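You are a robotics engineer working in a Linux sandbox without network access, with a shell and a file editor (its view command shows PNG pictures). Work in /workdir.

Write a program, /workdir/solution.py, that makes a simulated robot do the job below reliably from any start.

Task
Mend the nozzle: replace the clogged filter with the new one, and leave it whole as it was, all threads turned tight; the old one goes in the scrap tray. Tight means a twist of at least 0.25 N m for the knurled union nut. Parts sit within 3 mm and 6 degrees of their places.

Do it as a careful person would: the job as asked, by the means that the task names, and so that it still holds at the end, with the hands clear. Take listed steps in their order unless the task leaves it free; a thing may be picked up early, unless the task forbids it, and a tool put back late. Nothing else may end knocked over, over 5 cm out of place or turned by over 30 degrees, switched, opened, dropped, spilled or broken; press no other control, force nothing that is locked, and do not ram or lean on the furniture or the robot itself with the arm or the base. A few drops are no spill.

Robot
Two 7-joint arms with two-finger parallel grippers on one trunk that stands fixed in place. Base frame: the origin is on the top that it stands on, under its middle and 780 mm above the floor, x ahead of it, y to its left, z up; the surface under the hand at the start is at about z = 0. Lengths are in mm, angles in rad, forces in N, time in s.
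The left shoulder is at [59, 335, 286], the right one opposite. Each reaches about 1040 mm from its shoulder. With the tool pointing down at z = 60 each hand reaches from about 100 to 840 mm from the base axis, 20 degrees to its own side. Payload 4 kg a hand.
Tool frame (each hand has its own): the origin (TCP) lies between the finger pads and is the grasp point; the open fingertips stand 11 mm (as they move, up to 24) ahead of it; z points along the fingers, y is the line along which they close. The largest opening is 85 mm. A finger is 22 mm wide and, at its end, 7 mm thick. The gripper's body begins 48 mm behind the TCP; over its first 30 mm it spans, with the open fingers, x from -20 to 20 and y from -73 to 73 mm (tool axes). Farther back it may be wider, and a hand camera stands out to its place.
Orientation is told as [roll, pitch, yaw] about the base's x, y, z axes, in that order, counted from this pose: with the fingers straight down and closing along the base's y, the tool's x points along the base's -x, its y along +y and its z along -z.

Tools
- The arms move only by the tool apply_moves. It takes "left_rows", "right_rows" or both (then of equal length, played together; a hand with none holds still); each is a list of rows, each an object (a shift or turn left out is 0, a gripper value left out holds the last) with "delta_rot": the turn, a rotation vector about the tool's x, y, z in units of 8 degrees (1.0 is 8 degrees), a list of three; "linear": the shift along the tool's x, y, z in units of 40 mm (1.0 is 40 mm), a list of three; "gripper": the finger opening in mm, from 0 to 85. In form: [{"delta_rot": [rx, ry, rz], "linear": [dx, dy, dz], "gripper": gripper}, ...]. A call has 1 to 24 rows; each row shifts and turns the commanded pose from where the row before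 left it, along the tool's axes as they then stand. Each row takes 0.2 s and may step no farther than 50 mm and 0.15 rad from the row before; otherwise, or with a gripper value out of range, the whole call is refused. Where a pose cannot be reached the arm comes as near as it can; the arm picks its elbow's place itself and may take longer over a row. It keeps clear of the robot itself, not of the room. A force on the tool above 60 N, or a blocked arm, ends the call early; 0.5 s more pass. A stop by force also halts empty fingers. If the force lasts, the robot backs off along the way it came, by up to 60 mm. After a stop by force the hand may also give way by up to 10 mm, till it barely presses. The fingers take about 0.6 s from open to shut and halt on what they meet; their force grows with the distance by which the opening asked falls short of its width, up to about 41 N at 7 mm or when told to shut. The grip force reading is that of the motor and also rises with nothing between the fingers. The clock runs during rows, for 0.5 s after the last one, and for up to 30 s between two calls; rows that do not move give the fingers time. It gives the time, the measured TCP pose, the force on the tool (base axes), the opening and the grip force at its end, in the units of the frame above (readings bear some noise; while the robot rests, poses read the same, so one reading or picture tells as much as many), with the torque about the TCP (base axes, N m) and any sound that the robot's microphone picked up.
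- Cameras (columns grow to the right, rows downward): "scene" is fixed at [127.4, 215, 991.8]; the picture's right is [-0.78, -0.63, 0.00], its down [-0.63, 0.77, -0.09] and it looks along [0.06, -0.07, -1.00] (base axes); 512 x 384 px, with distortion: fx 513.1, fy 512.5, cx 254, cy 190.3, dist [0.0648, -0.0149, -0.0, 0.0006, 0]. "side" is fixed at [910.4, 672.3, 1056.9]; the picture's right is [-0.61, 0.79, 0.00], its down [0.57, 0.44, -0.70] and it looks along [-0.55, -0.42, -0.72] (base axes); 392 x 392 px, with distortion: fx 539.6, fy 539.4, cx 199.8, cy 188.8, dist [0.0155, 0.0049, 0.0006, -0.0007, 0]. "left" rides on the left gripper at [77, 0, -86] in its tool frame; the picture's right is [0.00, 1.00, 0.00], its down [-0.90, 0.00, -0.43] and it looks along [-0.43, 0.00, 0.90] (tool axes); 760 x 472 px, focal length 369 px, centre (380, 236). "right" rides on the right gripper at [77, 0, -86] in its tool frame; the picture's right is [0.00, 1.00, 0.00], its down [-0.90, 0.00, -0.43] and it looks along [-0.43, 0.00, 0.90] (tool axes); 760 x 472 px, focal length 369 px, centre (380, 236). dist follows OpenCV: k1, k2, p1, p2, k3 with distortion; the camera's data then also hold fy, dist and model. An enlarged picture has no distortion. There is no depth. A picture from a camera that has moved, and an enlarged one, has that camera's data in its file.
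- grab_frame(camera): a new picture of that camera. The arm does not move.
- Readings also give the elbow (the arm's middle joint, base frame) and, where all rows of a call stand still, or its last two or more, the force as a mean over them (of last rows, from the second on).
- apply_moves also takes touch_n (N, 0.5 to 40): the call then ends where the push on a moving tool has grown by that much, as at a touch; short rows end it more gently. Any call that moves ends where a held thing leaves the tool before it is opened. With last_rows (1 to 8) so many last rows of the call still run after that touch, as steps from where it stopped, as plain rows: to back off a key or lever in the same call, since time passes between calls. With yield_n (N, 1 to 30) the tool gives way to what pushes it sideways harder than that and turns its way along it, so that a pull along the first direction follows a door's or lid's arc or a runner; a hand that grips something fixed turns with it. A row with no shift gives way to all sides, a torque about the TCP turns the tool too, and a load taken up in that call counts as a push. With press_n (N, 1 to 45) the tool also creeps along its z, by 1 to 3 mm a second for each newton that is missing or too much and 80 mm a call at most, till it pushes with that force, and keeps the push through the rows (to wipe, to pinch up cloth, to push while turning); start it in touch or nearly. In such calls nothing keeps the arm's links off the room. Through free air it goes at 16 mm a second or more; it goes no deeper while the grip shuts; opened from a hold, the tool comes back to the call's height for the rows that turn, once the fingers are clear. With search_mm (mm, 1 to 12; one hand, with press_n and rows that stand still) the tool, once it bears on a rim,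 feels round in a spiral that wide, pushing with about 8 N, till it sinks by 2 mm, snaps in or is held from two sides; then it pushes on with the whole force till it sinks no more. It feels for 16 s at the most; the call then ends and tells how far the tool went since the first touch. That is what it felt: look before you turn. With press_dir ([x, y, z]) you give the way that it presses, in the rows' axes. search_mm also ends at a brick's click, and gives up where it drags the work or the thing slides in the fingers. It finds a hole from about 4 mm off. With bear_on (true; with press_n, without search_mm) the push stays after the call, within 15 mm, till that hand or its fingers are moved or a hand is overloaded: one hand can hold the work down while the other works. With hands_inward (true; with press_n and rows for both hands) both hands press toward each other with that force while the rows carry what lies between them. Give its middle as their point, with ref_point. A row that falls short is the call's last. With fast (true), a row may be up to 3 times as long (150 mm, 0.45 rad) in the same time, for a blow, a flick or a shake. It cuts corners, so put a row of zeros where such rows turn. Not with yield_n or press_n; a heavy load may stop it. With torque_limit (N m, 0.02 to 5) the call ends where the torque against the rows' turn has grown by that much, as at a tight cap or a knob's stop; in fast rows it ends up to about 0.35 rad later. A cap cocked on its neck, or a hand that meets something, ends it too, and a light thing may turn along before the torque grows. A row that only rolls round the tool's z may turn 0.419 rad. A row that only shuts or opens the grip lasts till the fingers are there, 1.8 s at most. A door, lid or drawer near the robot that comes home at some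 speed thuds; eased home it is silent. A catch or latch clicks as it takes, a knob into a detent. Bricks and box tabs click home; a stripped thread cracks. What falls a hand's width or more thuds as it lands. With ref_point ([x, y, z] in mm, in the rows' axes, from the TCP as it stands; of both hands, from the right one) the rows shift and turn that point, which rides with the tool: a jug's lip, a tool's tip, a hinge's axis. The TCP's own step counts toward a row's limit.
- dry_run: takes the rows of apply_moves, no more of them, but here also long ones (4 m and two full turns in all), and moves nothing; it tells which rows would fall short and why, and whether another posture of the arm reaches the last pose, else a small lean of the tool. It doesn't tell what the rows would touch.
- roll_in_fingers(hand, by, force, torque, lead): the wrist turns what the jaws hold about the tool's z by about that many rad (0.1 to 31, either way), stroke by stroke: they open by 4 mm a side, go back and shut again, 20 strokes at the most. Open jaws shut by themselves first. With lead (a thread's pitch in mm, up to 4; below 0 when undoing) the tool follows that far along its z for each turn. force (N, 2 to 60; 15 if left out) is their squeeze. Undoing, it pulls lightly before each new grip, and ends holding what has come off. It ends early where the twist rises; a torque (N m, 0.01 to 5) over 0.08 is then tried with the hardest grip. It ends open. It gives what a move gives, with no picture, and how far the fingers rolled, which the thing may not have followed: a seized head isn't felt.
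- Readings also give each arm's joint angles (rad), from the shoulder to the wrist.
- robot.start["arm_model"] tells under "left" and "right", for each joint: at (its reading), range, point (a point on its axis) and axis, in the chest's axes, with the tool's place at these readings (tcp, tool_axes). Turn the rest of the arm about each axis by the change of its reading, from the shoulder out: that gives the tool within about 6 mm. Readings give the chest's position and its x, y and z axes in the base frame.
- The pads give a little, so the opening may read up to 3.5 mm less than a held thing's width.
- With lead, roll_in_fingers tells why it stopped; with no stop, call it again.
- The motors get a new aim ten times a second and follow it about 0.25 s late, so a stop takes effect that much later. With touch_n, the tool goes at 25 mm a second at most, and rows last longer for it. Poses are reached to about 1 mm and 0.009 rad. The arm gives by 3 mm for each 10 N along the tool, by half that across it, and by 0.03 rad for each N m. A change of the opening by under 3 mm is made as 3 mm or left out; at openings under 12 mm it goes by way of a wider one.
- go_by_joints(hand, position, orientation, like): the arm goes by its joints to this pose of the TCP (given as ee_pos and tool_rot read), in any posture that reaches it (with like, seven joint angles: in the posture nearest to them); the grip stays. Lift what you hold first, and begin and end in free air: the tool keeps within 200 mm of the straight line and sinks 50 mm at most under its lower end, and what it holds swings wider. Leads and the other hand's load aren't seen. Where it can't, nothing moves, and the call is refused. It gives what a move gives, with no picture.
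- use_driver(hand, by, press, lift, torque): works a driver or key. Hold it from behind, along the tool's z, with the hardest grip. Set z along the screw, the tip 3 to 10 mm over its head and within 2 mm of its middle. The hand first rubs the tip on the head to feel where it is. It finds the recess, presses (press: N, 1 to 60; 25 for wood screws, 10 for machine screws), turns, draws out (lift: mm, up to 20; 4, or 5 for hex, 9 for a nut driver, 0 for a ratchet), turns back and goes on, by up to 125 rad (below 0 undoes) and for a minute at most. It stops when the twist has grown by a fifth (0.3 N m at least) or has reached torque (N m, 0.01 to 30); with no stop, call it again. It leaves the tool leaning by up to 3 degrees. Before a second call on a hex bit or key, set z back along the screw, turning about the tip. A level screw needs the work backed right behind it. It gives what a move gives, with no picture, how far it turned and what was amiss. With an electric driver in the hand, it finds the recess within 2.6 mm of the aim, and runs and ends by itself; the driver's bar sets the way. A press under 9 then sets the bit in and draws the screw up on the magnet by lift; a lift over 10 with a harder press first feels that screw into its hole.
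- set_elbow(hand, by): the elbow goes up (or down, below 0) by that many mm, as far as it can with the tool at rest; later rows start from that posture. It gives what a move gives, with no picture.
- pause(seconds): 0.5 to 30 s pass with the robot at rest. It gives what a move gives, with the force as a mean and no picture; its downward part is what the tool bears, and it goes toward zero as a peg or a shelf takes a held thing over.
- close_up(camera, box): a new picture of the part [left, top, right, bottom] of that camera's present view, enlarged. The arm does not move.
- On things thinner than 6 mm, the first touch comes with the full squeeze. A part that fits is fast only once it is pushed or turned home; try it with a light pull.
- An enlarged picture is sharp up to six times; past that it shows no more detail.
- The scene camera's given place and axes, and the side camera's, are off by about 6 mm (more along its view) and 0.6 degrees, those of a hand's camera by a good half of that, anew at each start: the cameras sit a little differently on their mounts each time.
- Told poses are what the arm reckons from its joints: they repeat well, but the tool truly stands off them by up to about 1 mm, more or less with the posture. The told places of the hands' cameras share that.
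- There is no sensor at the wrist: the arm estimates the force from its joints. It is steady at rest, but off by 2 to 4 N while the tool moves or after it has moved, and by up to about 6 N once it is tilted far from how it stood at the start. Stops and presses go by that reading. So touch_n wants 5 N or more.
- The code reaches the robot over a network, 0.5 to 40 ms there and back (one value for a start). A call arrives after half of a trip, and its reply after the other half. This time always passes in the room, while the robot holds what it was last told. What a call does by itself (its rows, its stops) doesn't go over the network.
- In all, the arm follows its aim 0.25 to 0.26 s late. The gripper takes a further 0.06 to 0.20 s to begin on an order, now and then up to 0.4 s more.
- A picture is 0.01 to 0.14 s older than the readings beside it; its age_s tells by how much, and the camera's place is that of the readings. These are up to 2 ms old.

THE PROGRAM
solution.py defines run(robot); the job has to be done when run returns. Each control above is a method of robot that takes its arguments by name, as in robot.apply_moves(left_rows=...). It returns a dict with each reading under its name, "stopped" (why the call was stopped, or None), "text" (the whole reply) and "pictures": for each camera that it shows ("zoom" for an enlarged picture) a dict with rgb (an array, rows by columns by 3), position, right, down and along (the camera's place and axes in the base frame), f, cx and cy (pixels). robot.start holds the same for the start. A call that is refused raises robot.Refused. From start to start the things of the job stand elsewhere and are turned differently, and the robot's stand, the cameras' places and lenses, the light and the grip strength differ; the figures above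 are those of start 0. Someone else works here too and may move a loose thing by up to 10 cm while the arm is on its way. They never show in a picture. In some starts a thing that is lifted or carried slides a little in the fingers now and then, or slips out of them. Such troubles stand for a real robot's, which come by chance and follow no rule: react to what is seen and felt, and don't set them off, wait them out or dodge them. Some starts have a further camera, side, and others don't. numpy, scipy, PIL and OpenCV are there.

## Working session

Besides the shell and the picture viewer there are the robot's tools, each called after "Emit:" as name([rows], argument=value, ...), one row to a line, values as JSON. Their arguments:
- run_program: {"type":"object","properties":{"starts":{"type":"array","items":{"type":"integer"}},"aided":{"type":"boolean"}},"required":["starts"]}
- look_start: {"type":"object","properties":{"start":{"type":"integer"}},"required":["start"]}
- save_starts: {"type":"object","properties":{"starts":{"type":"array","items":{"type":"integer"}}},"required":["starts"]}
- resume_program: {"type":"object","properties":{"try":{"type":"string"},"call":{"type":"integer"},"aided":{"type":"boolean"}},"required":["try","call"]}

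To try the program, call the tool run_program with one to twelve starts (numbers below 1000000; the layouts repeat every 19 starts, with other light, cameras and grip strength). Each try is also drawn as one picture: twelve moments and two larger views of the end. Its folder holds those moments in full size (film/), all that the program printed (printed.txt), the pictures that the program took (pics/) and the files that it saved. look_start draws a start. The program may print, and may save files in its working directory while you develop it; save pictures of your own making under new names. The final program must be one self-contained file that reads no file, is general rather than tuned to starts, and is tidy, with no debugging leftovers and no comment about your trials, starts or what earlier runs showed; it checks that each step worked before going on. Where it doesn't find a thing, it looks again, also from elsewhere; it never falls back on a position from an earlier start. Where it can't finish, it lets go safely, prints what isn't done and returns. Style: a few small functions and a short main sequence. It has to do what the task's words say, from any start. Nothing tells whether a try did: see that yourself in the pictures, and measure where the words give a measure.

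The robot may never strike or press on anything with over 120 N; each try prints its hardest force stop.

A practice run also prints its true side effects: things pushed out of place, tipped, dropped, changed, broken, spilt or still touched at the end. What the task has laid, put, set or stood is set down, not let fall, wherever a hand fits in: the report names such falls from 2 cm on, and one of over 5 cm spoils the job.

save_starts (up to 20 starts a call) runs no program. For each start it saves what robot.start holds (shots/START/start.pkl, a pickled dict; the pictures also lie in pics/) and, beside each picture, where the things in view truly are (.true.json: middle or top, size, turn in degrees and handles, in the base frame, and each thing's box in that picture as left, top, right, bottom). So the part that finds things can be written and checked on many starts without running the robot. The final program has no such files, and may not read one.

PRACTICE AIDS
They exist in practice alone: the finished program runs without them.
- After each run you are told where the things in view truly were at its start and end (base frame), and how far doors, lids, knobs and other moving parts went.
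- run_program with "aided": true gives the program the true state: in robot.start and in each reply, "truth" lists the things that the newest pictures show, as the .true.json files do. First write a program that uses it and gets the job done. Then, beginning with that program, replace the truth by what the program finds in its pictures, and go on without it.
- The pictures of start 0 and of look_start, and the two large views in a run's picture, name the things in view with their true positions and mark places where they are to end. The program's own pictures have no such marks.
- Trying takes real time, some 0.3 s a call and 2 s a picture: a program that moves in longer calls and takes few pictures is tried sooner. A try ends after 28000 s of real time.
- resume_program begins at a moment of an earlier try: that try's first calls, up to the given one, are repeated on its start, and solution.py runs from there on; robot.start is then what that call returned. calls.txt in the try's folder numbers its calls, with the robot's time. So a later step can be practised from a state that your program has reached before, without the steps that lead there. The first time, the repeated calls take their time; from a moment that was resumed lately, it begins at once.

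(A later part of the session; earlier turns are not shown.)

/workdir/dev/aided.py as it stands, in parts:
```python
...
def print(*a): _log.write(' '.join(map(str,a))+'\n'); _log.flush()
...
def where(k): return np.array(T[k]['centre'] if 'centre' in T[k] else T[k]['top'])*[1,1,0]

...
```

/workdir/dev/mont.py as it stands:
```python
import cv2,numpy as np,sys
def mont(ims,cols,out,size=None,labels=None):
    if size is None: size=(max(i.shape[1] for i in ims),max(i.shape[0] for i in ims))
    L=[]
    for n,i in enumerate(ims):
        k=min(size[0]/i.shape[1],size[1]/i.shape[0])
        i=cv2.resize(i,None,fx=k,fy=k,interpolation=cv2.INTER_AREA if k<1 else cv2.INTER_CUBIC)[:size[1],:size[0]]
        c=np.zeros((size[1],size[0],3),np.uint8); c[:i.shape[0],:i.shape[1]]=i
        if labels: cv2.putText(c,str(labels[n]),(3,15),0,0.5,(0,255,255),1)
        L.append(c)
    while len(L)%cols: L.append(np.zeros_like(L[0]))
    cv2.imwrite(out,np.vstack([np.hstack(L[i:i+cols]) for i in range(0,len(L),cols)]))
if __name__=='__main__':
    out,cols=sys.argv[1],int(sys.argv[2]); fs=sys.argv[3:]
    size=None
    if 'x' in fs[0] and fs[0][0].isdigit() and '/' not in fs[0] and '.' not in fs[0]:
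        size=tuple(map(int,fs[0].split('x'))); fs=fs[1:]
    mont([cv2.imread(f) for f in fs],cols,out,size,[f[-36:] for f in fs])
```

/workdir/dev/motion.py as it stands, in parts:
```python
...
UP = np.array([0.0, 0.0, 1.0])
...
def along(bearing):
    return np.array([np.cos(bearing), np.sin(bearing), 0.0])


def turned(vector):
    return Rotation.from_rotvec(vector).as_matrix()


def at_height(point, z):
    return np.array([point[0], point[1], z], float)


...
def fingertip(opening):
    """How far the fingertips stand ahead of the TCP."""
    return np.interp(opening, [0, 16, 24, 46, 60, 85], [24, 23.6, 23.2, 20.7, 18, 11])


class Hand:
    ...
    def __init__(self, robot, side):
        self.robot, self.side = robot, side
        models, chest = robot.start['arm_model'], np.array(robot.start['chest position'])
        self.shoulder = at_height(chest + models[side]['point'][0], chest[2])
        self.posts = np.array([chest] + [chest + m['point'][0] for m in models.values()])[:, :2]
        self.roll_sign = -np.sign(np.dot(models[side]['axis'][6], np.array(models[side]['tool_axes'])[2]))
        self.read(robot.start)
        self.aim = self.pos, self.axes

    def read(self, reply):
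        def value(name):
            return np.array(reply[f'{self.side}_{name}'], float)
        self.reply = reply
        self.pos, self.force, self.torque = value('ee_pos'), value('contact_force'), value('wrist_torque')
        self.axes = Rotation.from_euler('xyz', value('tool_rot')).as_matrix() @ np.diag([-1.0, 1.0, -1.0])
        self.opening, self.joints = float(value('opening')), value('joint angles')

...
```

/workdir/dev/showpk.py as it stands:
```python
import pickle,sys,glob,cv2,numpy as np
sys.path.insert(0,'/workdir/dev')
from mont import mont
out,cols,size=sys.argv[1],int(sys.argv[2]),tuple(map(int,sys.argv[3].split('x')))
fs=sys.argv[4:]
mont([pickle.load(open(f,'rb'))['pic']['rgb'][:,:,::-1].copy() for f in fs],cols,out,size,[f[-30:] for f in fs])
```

View /tmp/a.png

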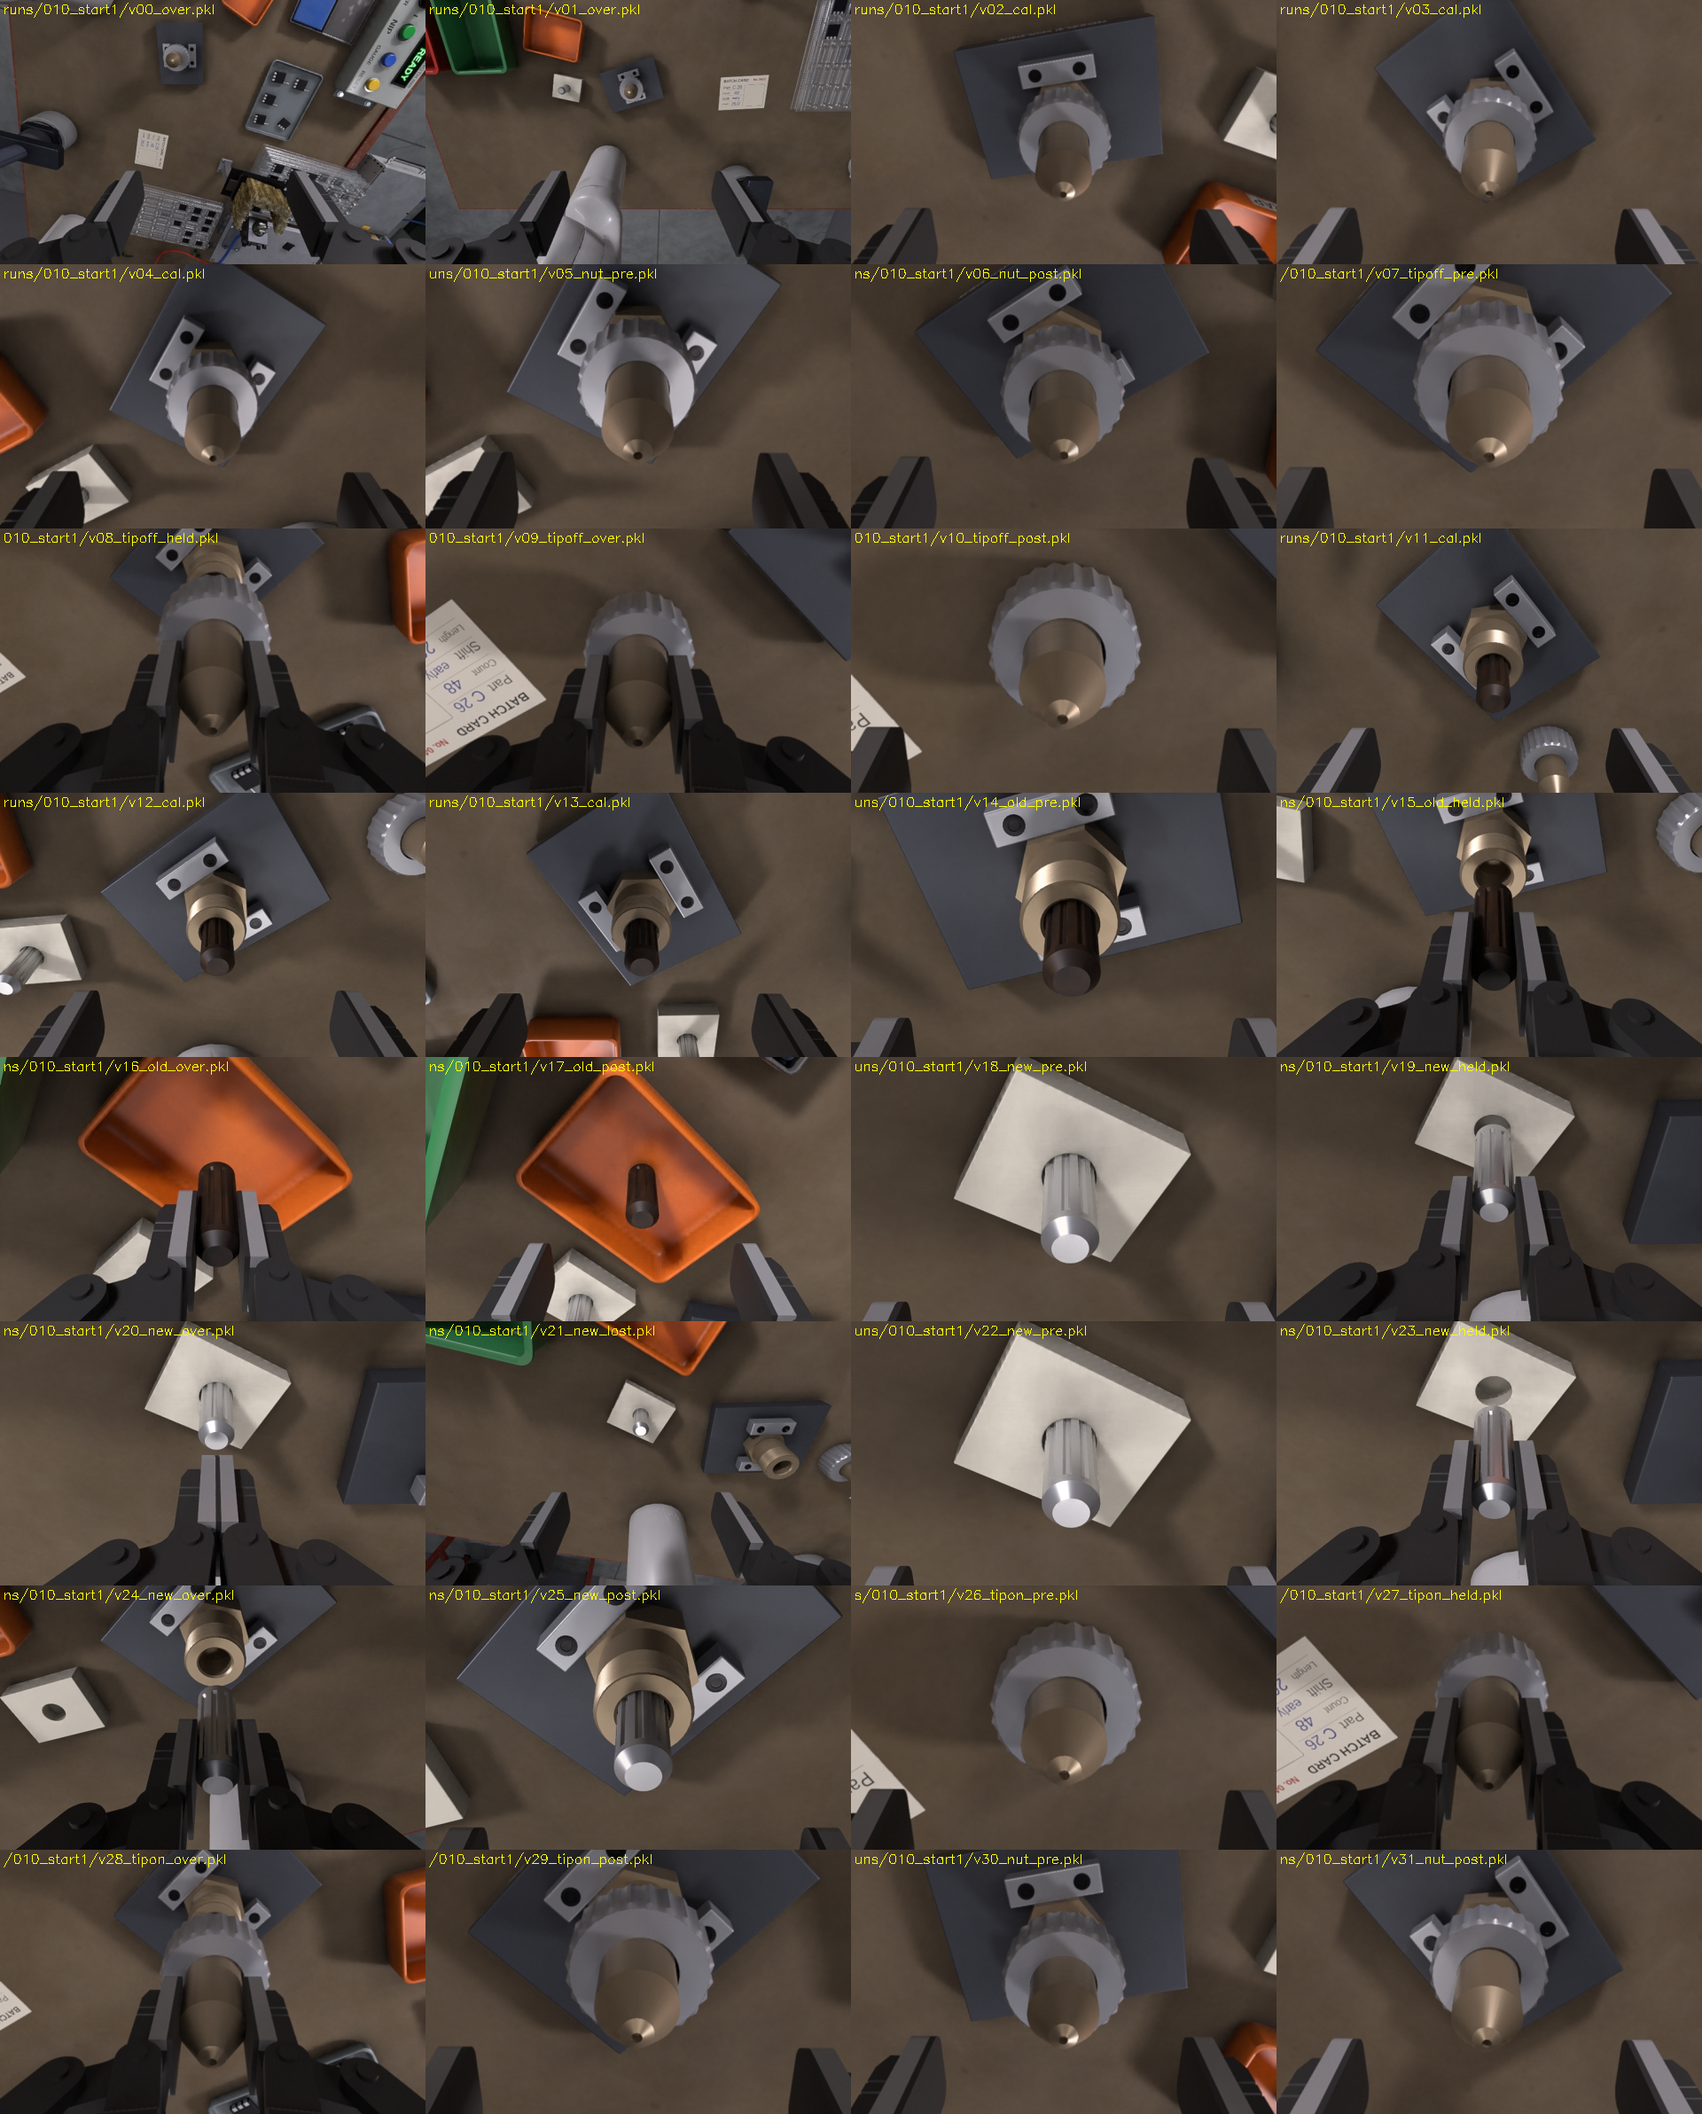

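```bash
cd /workdir && python3 dev/showpk.py /tmp/a.png 4 480x298 runs/0{08,10}*/v01_over.pkl runs/0{08,10}*/v03_cal.pkl && python3 - <<'E'
import json,glob
for s in range(20):
    seen={}
    for f in glob.glob(f'/workdir/shots/{s}/pics/*.true.json'):
        d=json.load(open(f))
        for t in (d if isinstance(d,list) else d.get('things',d)):
            if t['name'] in('new filter',): seen[t['name']]=(t['tilt'],t['size'])
    print(s,seen,end='; ')
E
```

```text
0 {'new filter': (0, [16.0, 16.0, 46.0])}; 1 {'new filter': (0, [16.0, 16.0, 46.0])}; 2 {'new filter': (0, [16.0, 16.0, 46.0])}; 3 {'new filter': (0, [16.0, 16.0, 46.0])}; 4 {'new filter': (0, [16.0, 16.0, 46.0])}; 5 {'new filter': (0, [16.0, 16.0, 46.0])}; 6 {'new filter': (0, [16.0, 16.0, 46.0])}; 7 {'new filter': (0, [16.0, 16.0, 46.0])}; 8 {'new filter': (0, [16.0, 16.0, 46.0])}; 9 {'new filter': (0, [16.0, 16.0, 46.0])}; 10 {'new filter': (0, [16.0, 16.0, 46.0])}; 11 {'new filter': (0, [16.0, 16.0, 46.0])}; 12 {'new filter': (0, [16.0, 16.0, 46.0])}; 13 {'new filter': (0, [16.0, 16.0, 46.0])}; 14 {'new filter': (0, [16.0, 16.0, 46.0])}; 15 {'new filter': (0, [16.0, 16.0, 46.0])}; 16 {'new filter': (0, [16.0, 16.0, 46.0])}; 17 {'new filter': (0, [16.0, 16.0, 46.0])}; 18 {'new filter': (0, [16.0, 16.0, 46.0])}; 19 {'new filter': (0, [16.0, 16.0, 46.0])}; 
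```

View /tmp/a.png

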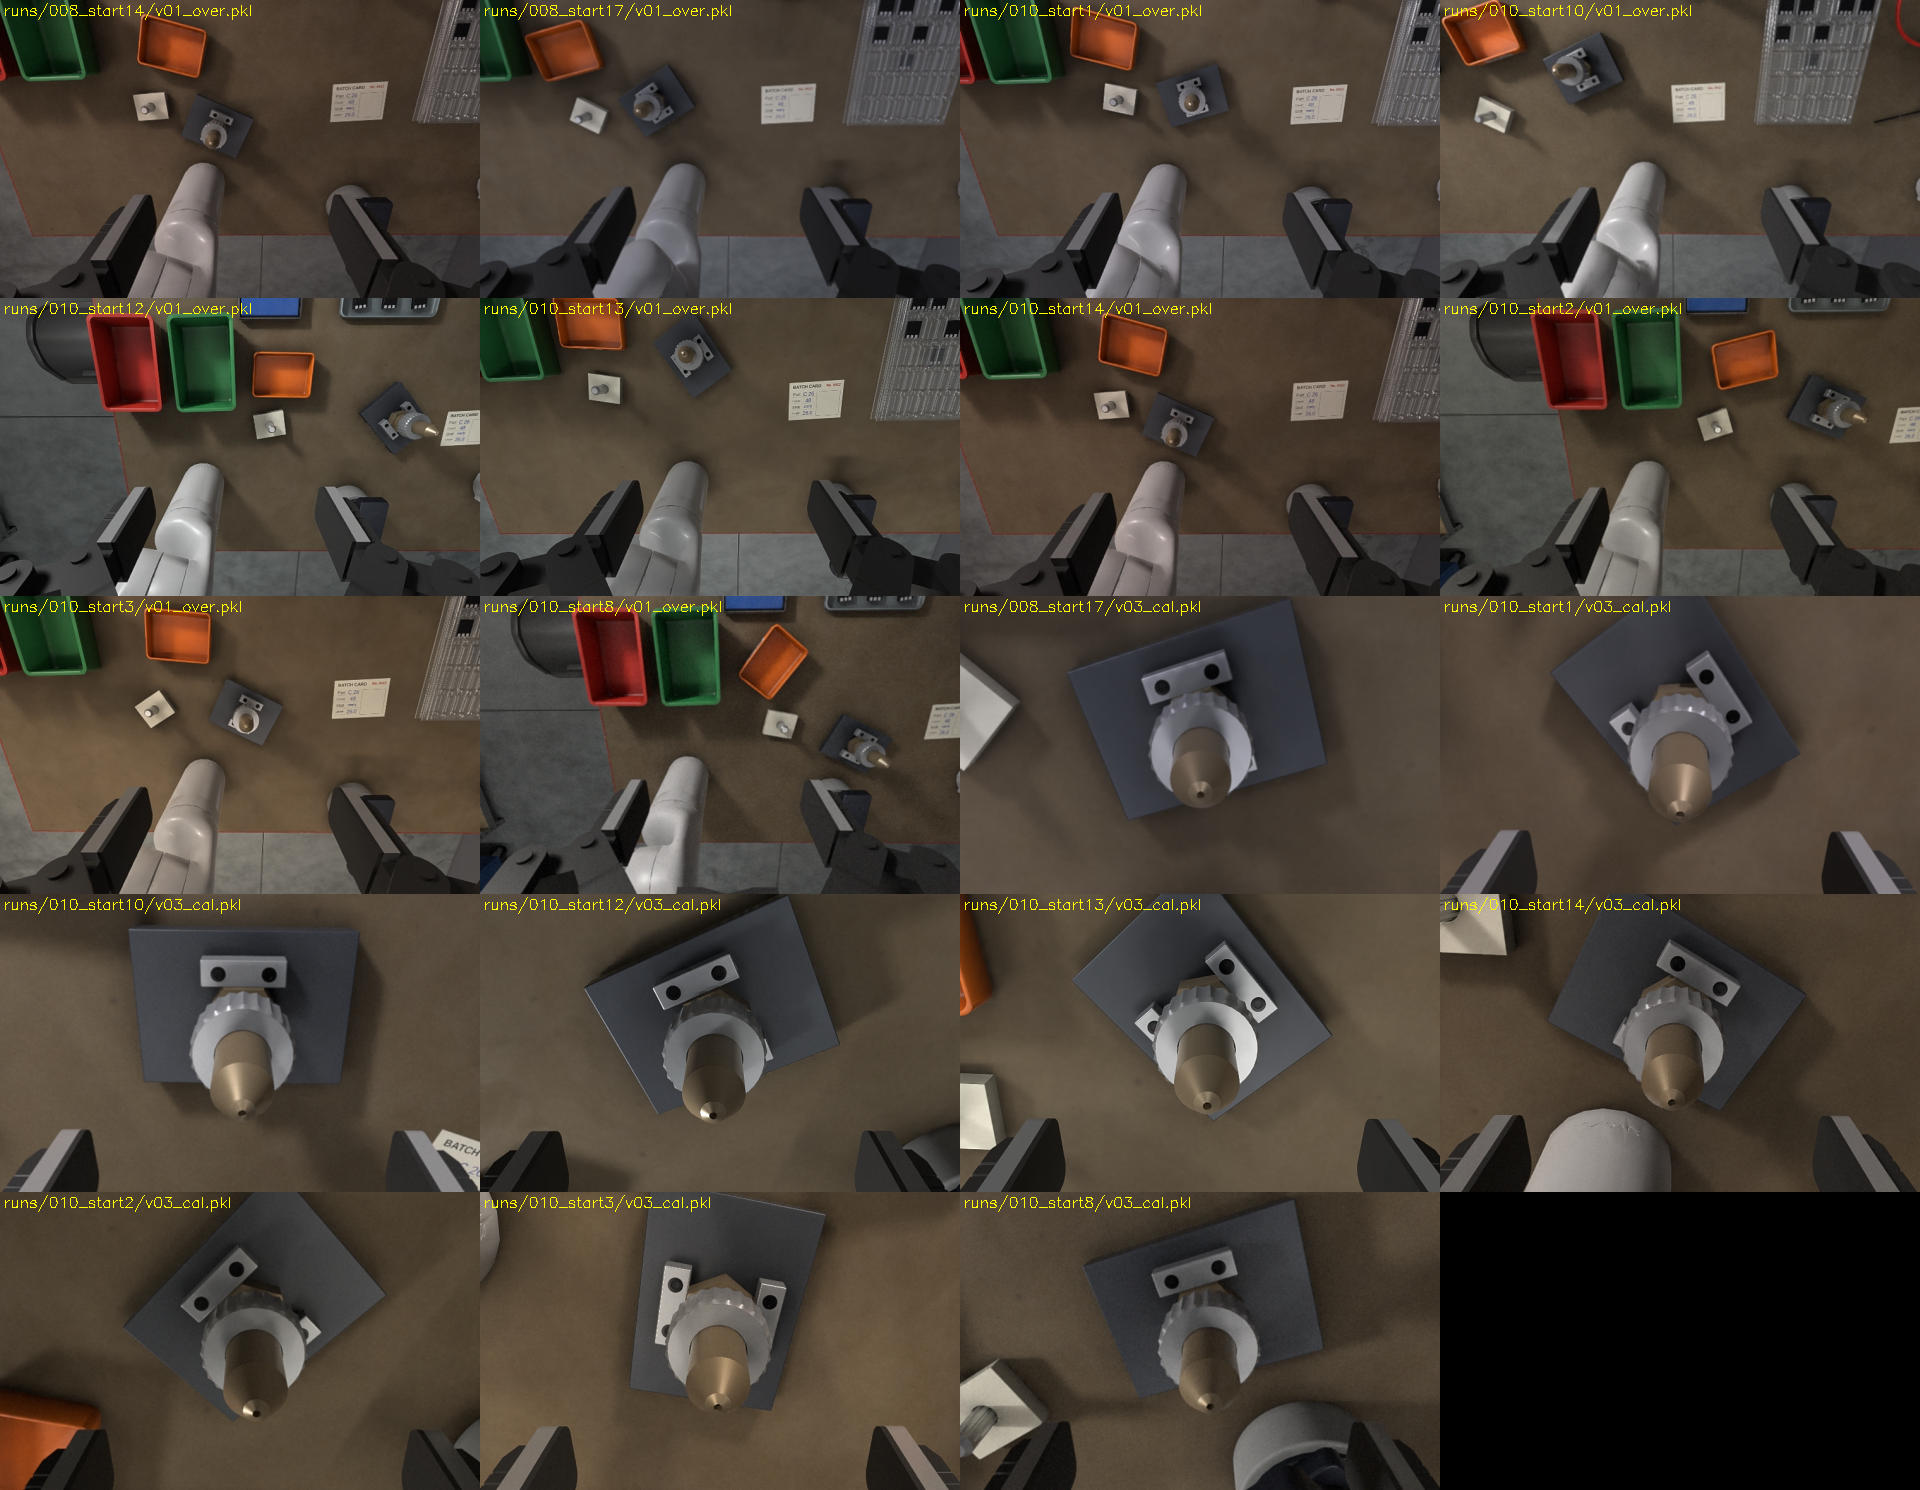

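```bash
cd /workdir && cat > dev/engine.py <<'E'


def frame(pos, axes=np.eye(3)):
    pose = np.eye(4)
    pose[:3, :3], pose[:3, 3] = axes, pos
    return pose


def placed(pose, points):
    return points @ pose[:3, :3].T + pose[:3, 3]


def local(pose, points):
    return (points - pose[:3, 3]) @ pose[:3, :3]


def segment(a, b):
    """Points along a straight edge, each with the edge's direction."""
    a, b = np.array(a, float), np.array(b, float)
    length = np.linalg.norm(b - a)
    return [(a + (b - a) * s / length, (b - a) / length) for s in np.arange(1.0, length - 0.5, 1.5)]


class Block:
    def __init__(self, length, width, bottom, top, at=(0, 0)):
        self.half = np.array([length, width, top - bottom]) / 2
        self.centre = at_height(at, (bottom + top) / 2)

    def contains(self, points):
        return (np.abs(points - self.centre) < self.half - 0.1).all(-1)

    def edges(self, eye):
        corners = [np.array(c) * 2 - 1 for c in np.ndindex(2, 2, 2)]
        return [e for a in corners for b in corners if (b >= a).all() and (b - a).sum() == 2
                for e in segment(self.centre + a * self.half, self.centre + b * self.half)]


class Lathe:
    """A round body, given by the (radius, height) corners of its profile; one corner makes a ring."""

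    def __init__(self, *corners, at=(0, 0), base=0):
        self.radii, self.heights = np.array(corners, float).T
        self.foot = at_height(at, base)

    def contains(self, points):
        x, y, z = np.moveaxis(points - self.foot, -1, 0)
        return np.hypot(x, y) < np.interp(z, self.heights, self.radii, left=0, right=0) - 0.1

    def edges(self, eye):
        eye, found = eye - self.foot, []
        corners = list(zip(self.radii, self.heights))
        for r, z in corners:
            found += [(self.foot + r * along(b) + z * UP, along(b + np.pi / 2)) for b in np.arange(0, 2 * np.pi, min(0.4, 1.5 / r))]
        for (r0, z0), (r1, z1) in zip(corners, corners[1:]):
            graze = (r0 + (r1 - r0) / (z1 - z0) * (eye[2] - z0)) / np.hypot(*eye[:2])
            for side in (-1, 1) if abs(graze) < 1 else ():
                out = along(np.arctan2(eye[1], eye[0]) + side * np.arccos(graze))
                found += segment(self.foot + r0 * out + z0 * UP, self.foot + r1 * out + z1 * UP)
        return found


class View:
    """A picture of a hand's camera, and the means to lay a shape over it."""

    def __init__(self, picture, tool, opening, mount):
        told = frame(picture['position'], np.transpose([picture[k] for k in ('right', 'down', 'along')]))
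        self.told, self.camera, self.tool, self.opening = told, told @ mount, tool, opening
        self.focal, self.centre = picture['f'], np.array([picture['cx'], picture['cy']]) - 0.5
        self.rgb = picture['rgb'].astype(np.float32)
        self.size = np.array(self.rgb.shape[1::-1])

    def pixels(self, points):
        seen = local(self.camera, points)
        return self.centre + self.focal * seen[..., :2] / np.maximum(seen[..., 2:], 1)

    def scale(self, point):
        """Pixels for each mm at this point."""
        return self.focal / np.linalg.norm(point - self.camera[:3, 3])

    def tones(self, blur):
        """Brightness and two hues, all logarithmic, so that an edge is as strong in any light."""
        red, green, blue = np.log(cv2.GaussianBlur(self.rgb, (0, 0), blur) + 15).transpose(2, 0, 1)
        return np.dstack([(red + green + blue) / 3, 1.5 * (red - blue), red + blue - 2 * green])

    def sample(self, image, pixels):
        flat = pixels.reshape(-1, pixels.shape[-2], 2).astype(np.float32)
        return cv2.remap(image, flat, None, cv2.INTER_LINEAR, borderMode=cv2.BORDER_REPLICATE).reshape(*pixels.shape[:-1], -1)

    def shows(self, points, shape=(), pose=np.eye(4)):
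        """Which points lie in the picture, hidden neither by the shape nor by the fingers."""
        rays = self.camera[:3, 3] - points
        steps = np.r_[0.6, 1.5, np.arange(3, 130, 2.5)][:, None, None]
        behind = local(pose, points + steps * rays / np.linalg.norm(rays, axis=1, keepdims=True))
        x, y, z = np.moveaxis(local(self.tool, points + np.linspace(0, 1, 60)[:, None, None] * rays), -1, 0)
        back, gap = fingertip(self.opening) + 2 - z, abs(y) - self.opening / 2
        hidden = (abs(x) < 13 + 0.12 * back) & (back > 0) & (gap > -1) & (gap < 12 + 0.7 * back)
        for solid in shape:
            hidden |= solid.contains(behind)
        pixels = self.pixels(points)
        return ~hidden.any(0) & (pixels > 4).all(1) & (pixels < self.size - 5).all(1)

    def outline(self, shape, pose):
        """The edge points of a shape that this view shows, and their directions, in the shape's frame."""
        eye = local(pose, self.camera[:3, 3])
        edges = np.array([edge for solid in shape for edge in solid.edges(eye)])
        return edges[self.shows(placed(pose, edges[:, 0]), shape, pose)].transpose(1, 0, 2)

    def traced(self, outline, pose):
        """The outline's pixels, and the unit normals across it."""
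        pixels = self.pixels(placed(pose, outline[0]))
        run = self.pixels(placed(pose, outline[0] + 0.1 * outline[1])) - pixels
        return pixels, run[:, ::-1] * [-1, 1] / (np.linalg.norm(run, axis=1, keepdims=True) + 1e-9)

    def nearest_edges(self, tones, pixels, normals, spread, grain):
        """How far across the outline, in pixels, the likeliest edge lies, and how clear it is."""
        offsets = np.arange(-3 * spread - 2 * grain, 3 * spread + 2 * grain, grain / 3)
        lines = pixels[:, None] + offsets[:, None] * normals[:, None]
        beside = grain * normals[:, None, ::-1] * [-1, 1]
        profiles = sum(self.sample(tones, lines + k * beside) for k in (-1.5, 0, 1.5)) / 3
        slope = np.linalg.norm(profiles[:, 6:] - profiles[:, :-6], axis=2)
        before, here, after = slope[:, :-2], slope[:, 1:-1], slope[:, 2:]
        peaks = offsets[4:-4] + grain / 6 * (after - before) / np.maximum(2 * here - before - after, 1e-6)
        clear = np.where((here >= before) & (here > after), here ** 2 / (here ** 2 + 0.06 ** 2), 0)
        clear *= np.exp(-0.5 * (offsets[4:-4] / spread) ** 2)
        best = np.arange(len(pixels)), clear.argmax(1)
        return np.where(clear[best] > 0, peaks[best], 0), clear[best]

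    def fit(self, shape, pose, slack, spreads=(2.5, 1.8, 1.2, 0.8, 0.6, 0.5, 0.5)):
        """Draw the shape onto the picture's edges. `slack` holds the shifts and turns, in the shape's
        axes, that the pose may be off by. Returns the pose and the share of the outline that was met."""
        slack, total, start = np.array(slack, float) + 1e-6, np.zeros(6), pose
        scale = self.scale(pose[:3, 3])
        grain = max(0.8, 0.25 * scale)
        tones = self.tones(grain)
        for count, spread in enumerate(spreads):
            if count % 3 == 0:
                outline = self.outline(shape, pose)
                if outline.shape[1] < 15:
                    return pose, 0.0
            pixels, normals = self.traced(outline, pose)
            offsets, weights = self.nearest_edges(tones, pixels, normals, max(spread * scale, 1.0), grain)
            nudges = [self.traced(outline, shifted(start, total + nudge))[0] - pixels for nudge in np.eye(6) * 1e-4]
            slopes = (np.array(nudges) * normals).sum(2).T * 1e4
            trust = weights / (0.8 * scale) ** 2
            total += np.linalg.solve(slopes.T @ (slopes * trust[:, None]) + np.diag(slack ** -2),
                                     slopes.T @ (offsets * trust) - total / slack ** 2)
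            pose = shifted(start, total)
        return pose, weights.mean()

    def search(self, shape, poses, shifts):
        """The pose, among these under each of these shifts, whose outline lies best on the picture's edges."""
        pitch = np.linalg.norm(shifts[1] - shifts[0]) * self.scale(poses[0][:3, 3])
        tones = self.tones(max(0.8, 0.25 * pitch))
        dy, dx = np.gradient(tones * max(0.8, 0.25 * pitch), axis=(0, 1))
        xx, xy, yy = (dx * dx).sum(2), (dx * dy).sum(2), (dy * dy).sum(2)
        field = cv2.GaussianBlur(np.dstack([xx - yy, 2 * xy]) / (xx + yy + 0.03 ** 2)[..., None], (0, 0), max(0.6, 0.35 * pitch))
        best = []
        for pose in poses:
            outline = self.outline(shape, pose)[:, ::2]
            if outline.shape[1] > 8:
                nx, ny = self.traced(outline, pose)[1].T
                met = self.sample(field, self.pixels(placed(pose, outline[0]) + shifts[:, None]))
                scores = (met[..., 0] * (nx * nx - ny * ny) + met[..., 1] * 2 * nx * ny).mean(1)
                best.append((scores.max(), frame(shifts[scores.argmax()]) @ pose))
        return max(best, key=lambda b: b[0])[1] if best else poses[0]


def shifted(pose, change):
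    return pose @ frame(change[:3], turned(change[3:]))


def grid(reach, pitch, first=(1, 0, 0), second=(0, 1, 0)):
    steps = np.arange(-reach, reach + 0.01, pitch)
    return np.array([a * np.array(first) + b * np.array(second) for a in steps for b in steps])
E
cat > dev/vt.py <<'E'
import sys,pickle,glob,time
exec(open('/workdir/dev/motion.py').read()+open('/workdir/dev/engine.py').read())
sys.path.insert(0,'/workdir/dev')
from mont import mont
def load(f,mount=np.eye(4)):
    d=pickle.load(open(f,'rb')); v=View(d['pic'],frame(d['pos'],d['axes']),d['opening'],mount); v.d=d; v.f=f; return v
def tpose(t,z=0): return frame(at_height(t['centre'],z),turned(np.radians(t['yaw'])*UP))
def draw(v,items,zoom=2,crop=True):
    im=cv2.resize(np.clip(v.rgb[:,:,::-1]*1.4,0,255).astype(np.uint8),None,fx=zoom,fy=zoom,interpolation=cv2.INTER_CUBIC)
    P=[]
    for (shape,pose),c in zip(items,[(0,255,0),(0,0,255),(255,255,0),(255,0,255)]):
        o=v.outline(shape,pose)
        if not o.shape[1]: continue
        px=(v.traced(o,pose)[0]+.5)*zoom-.5; P.append(px)
        for p in px: cv2.circle(im,tuple(int(round(a*16)) for a in p),16,c,-1,cv2.LINE_AA,4)
    if crop and P:
        P=np.vstack(P); a=np.maximum(P.min(0)-20,0).astype(int); b=(P.max(0)+20).astype(int); im=im[a[1]:b[1],a[0]:b[0]]
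    return im
E
cat > /tmp/t1.py <<'E'
exec(open('/workdir/dev/vt.py').read())
H=[Block(120,90,0,16)]+[Block(44,12,16,30,(0,s*24)) for s in(-1,1)]+[Lathe((3.5,30),at=(a*13,s*24)) for a in(-1,1) for s in(-1,1)]+[Lathe((16,46),(16,64)),Lathe((9.7,64))]
TIP=[Lathe((23,54),(23,76)),Lathe((12,76),(12,104),(5,118),(1.5,121))]
F=[Lathe((8,0),(8,41),(5,46),base=48)]
ims=[]
for f,S in [('010_start1/v02_cal',H+TIP),('010_start1/v05_nut_pre',H+TIP),('010_start1/v12_cal',H+F),('010_start1/v25_new_post',H+F)]:
    v=load(f'/workdir/runs/{f}.pkl'); p0=tpose(v.d['truth']['nozzle holder'])
    t=time.time(); p=v.search(S,[p0],grid(8,1.5)); p,s=v.fit(S,p,[9,9,5,.01,.01,.1]); print(time.time()-t,s,(p-p0)[:3,3].round(2))
    ims.append(draw(v,[(S,p)]))
mont(ims,2,'/tmp/a.png',(950,800))
E
python3 /tmp/t1.py
```

```text
Traceback (most recent call last):
  File "/tmp/t1.py", line 8, in <module>
    t=time.time(); p=v.search(S,[p0],grid(8,1.5)); p,s=v.fit(S,p,[9,9,5,.01,.01,.1]); print(time.time()-t,s,(p-p0)[:3,3].round(2))
                     ~~~~~~~~^^^^^^^^^^^^^^^^^^^^
  File "<string>", line 331, in search
  File "<string>", line 278, in outline
  File "<string>", line 270, in shows
ValueError: operands could not be broadcast together with shapes (60,1632) (53,1632) (60,1632) 
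```

View /tmp/a.png

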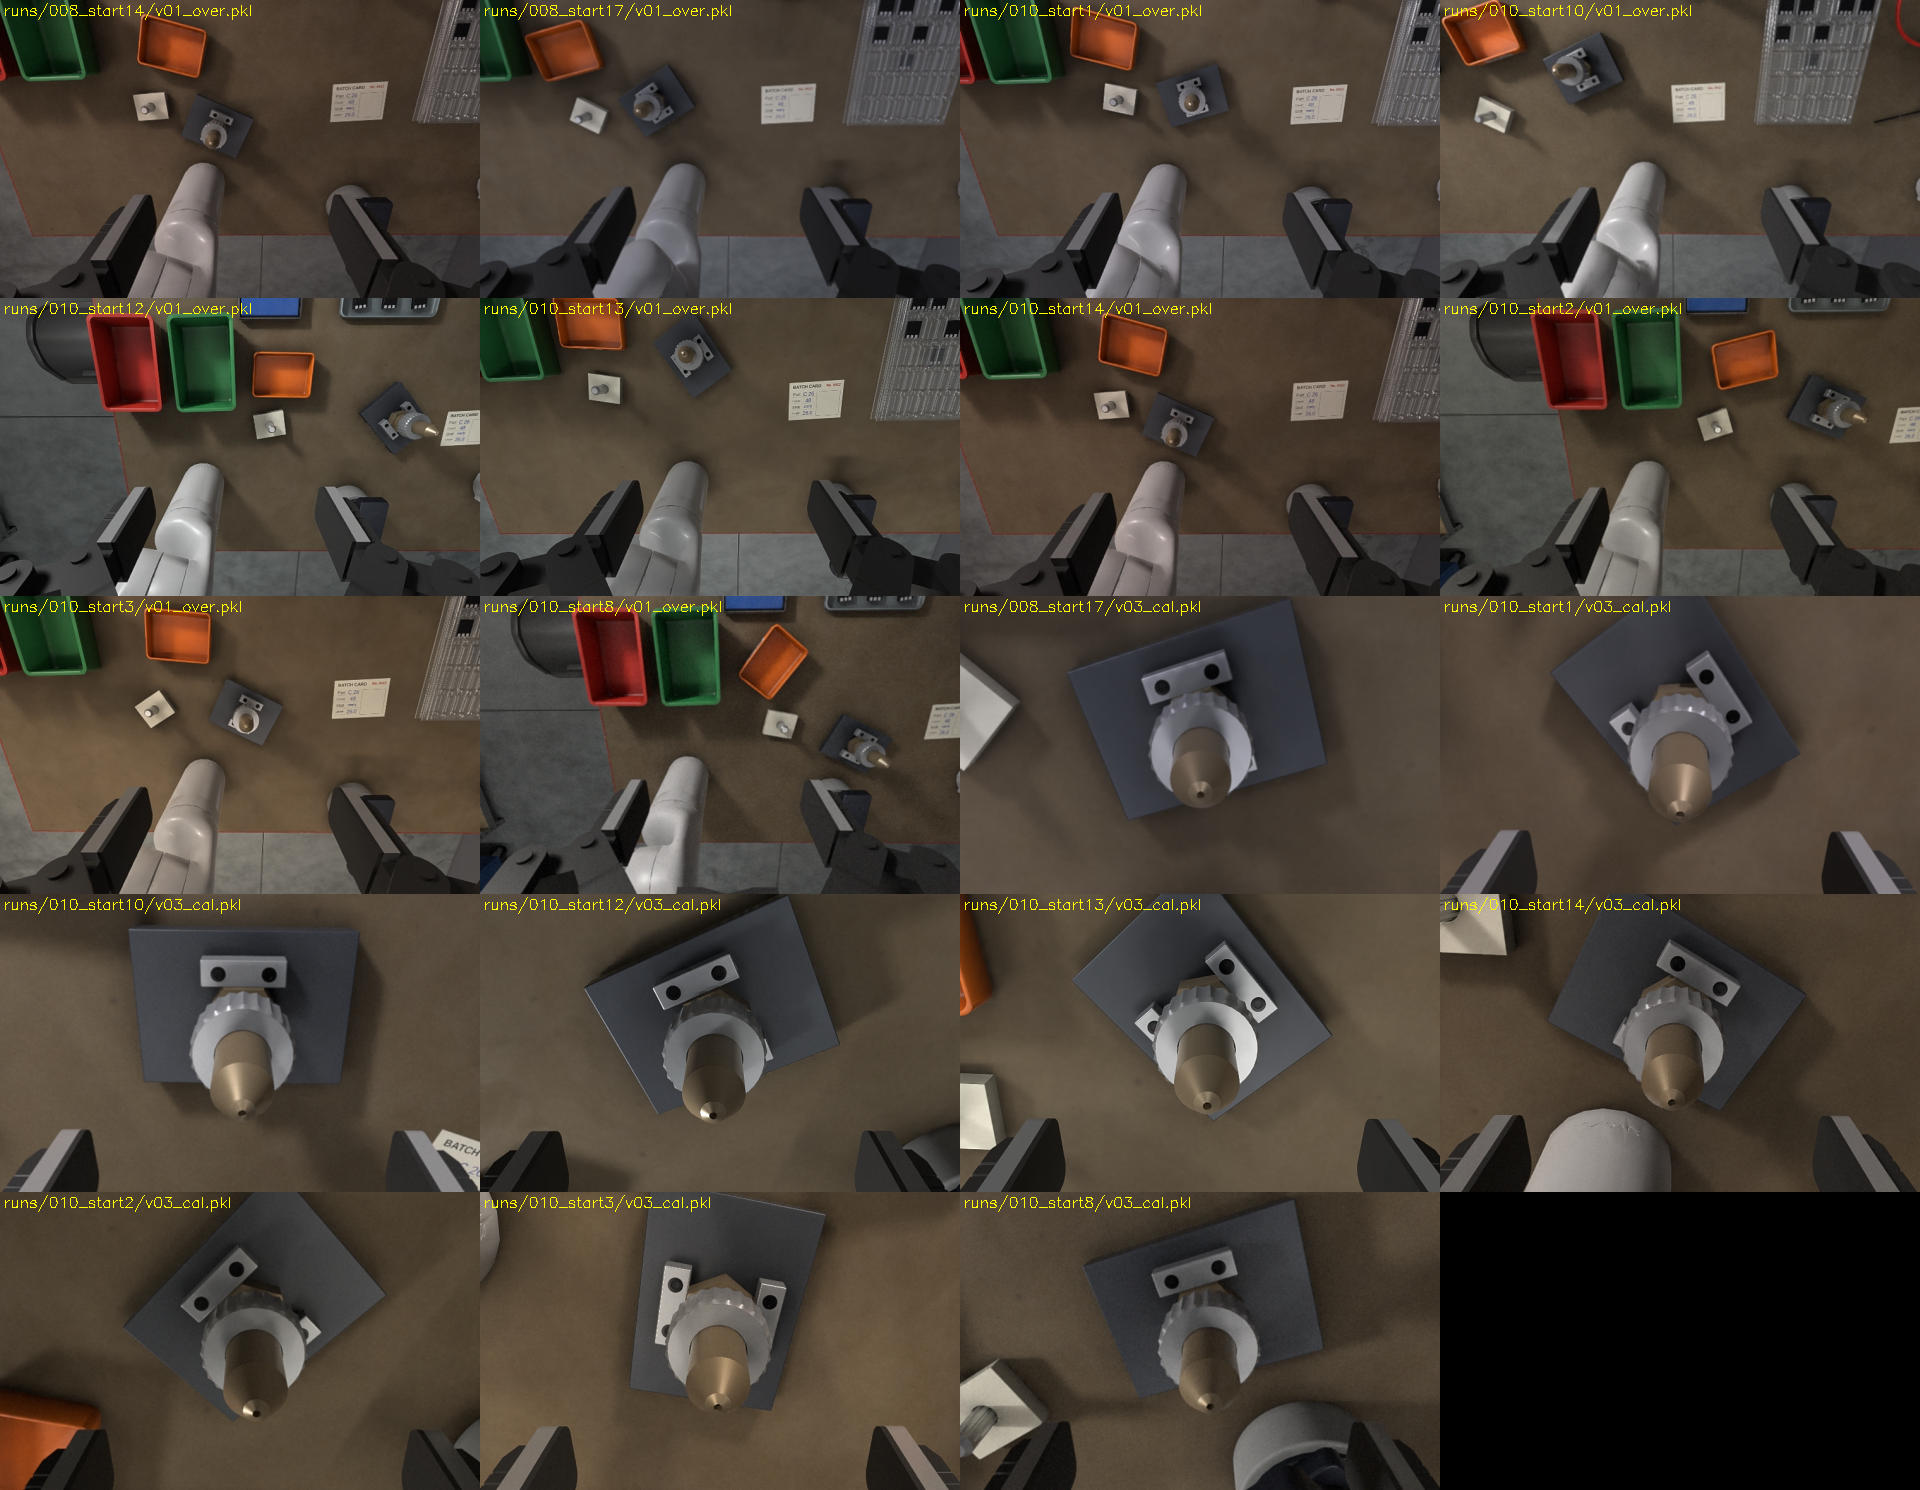

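```bash
cd /workdir && sed -i 's/np.linspace(0, 1, 60)\[:, None, None\] \* rays/steps \/ 130 * rays/' dev/engine.py && rm /tmp/a.png && python3 /tmp/t1.py
```

```text
0.34729838371276855 0.62140656 [ 1.27  0.24 -0.94]
0.3030247688293457 0.5673619 [ 0.44  1.11 -0.68]
0.31719303131103516 0.66368556 [-4.64 -0.6   1.08]
0.3365340232849121 0.66559726 [-4.99  0.18  1.6 ]
```

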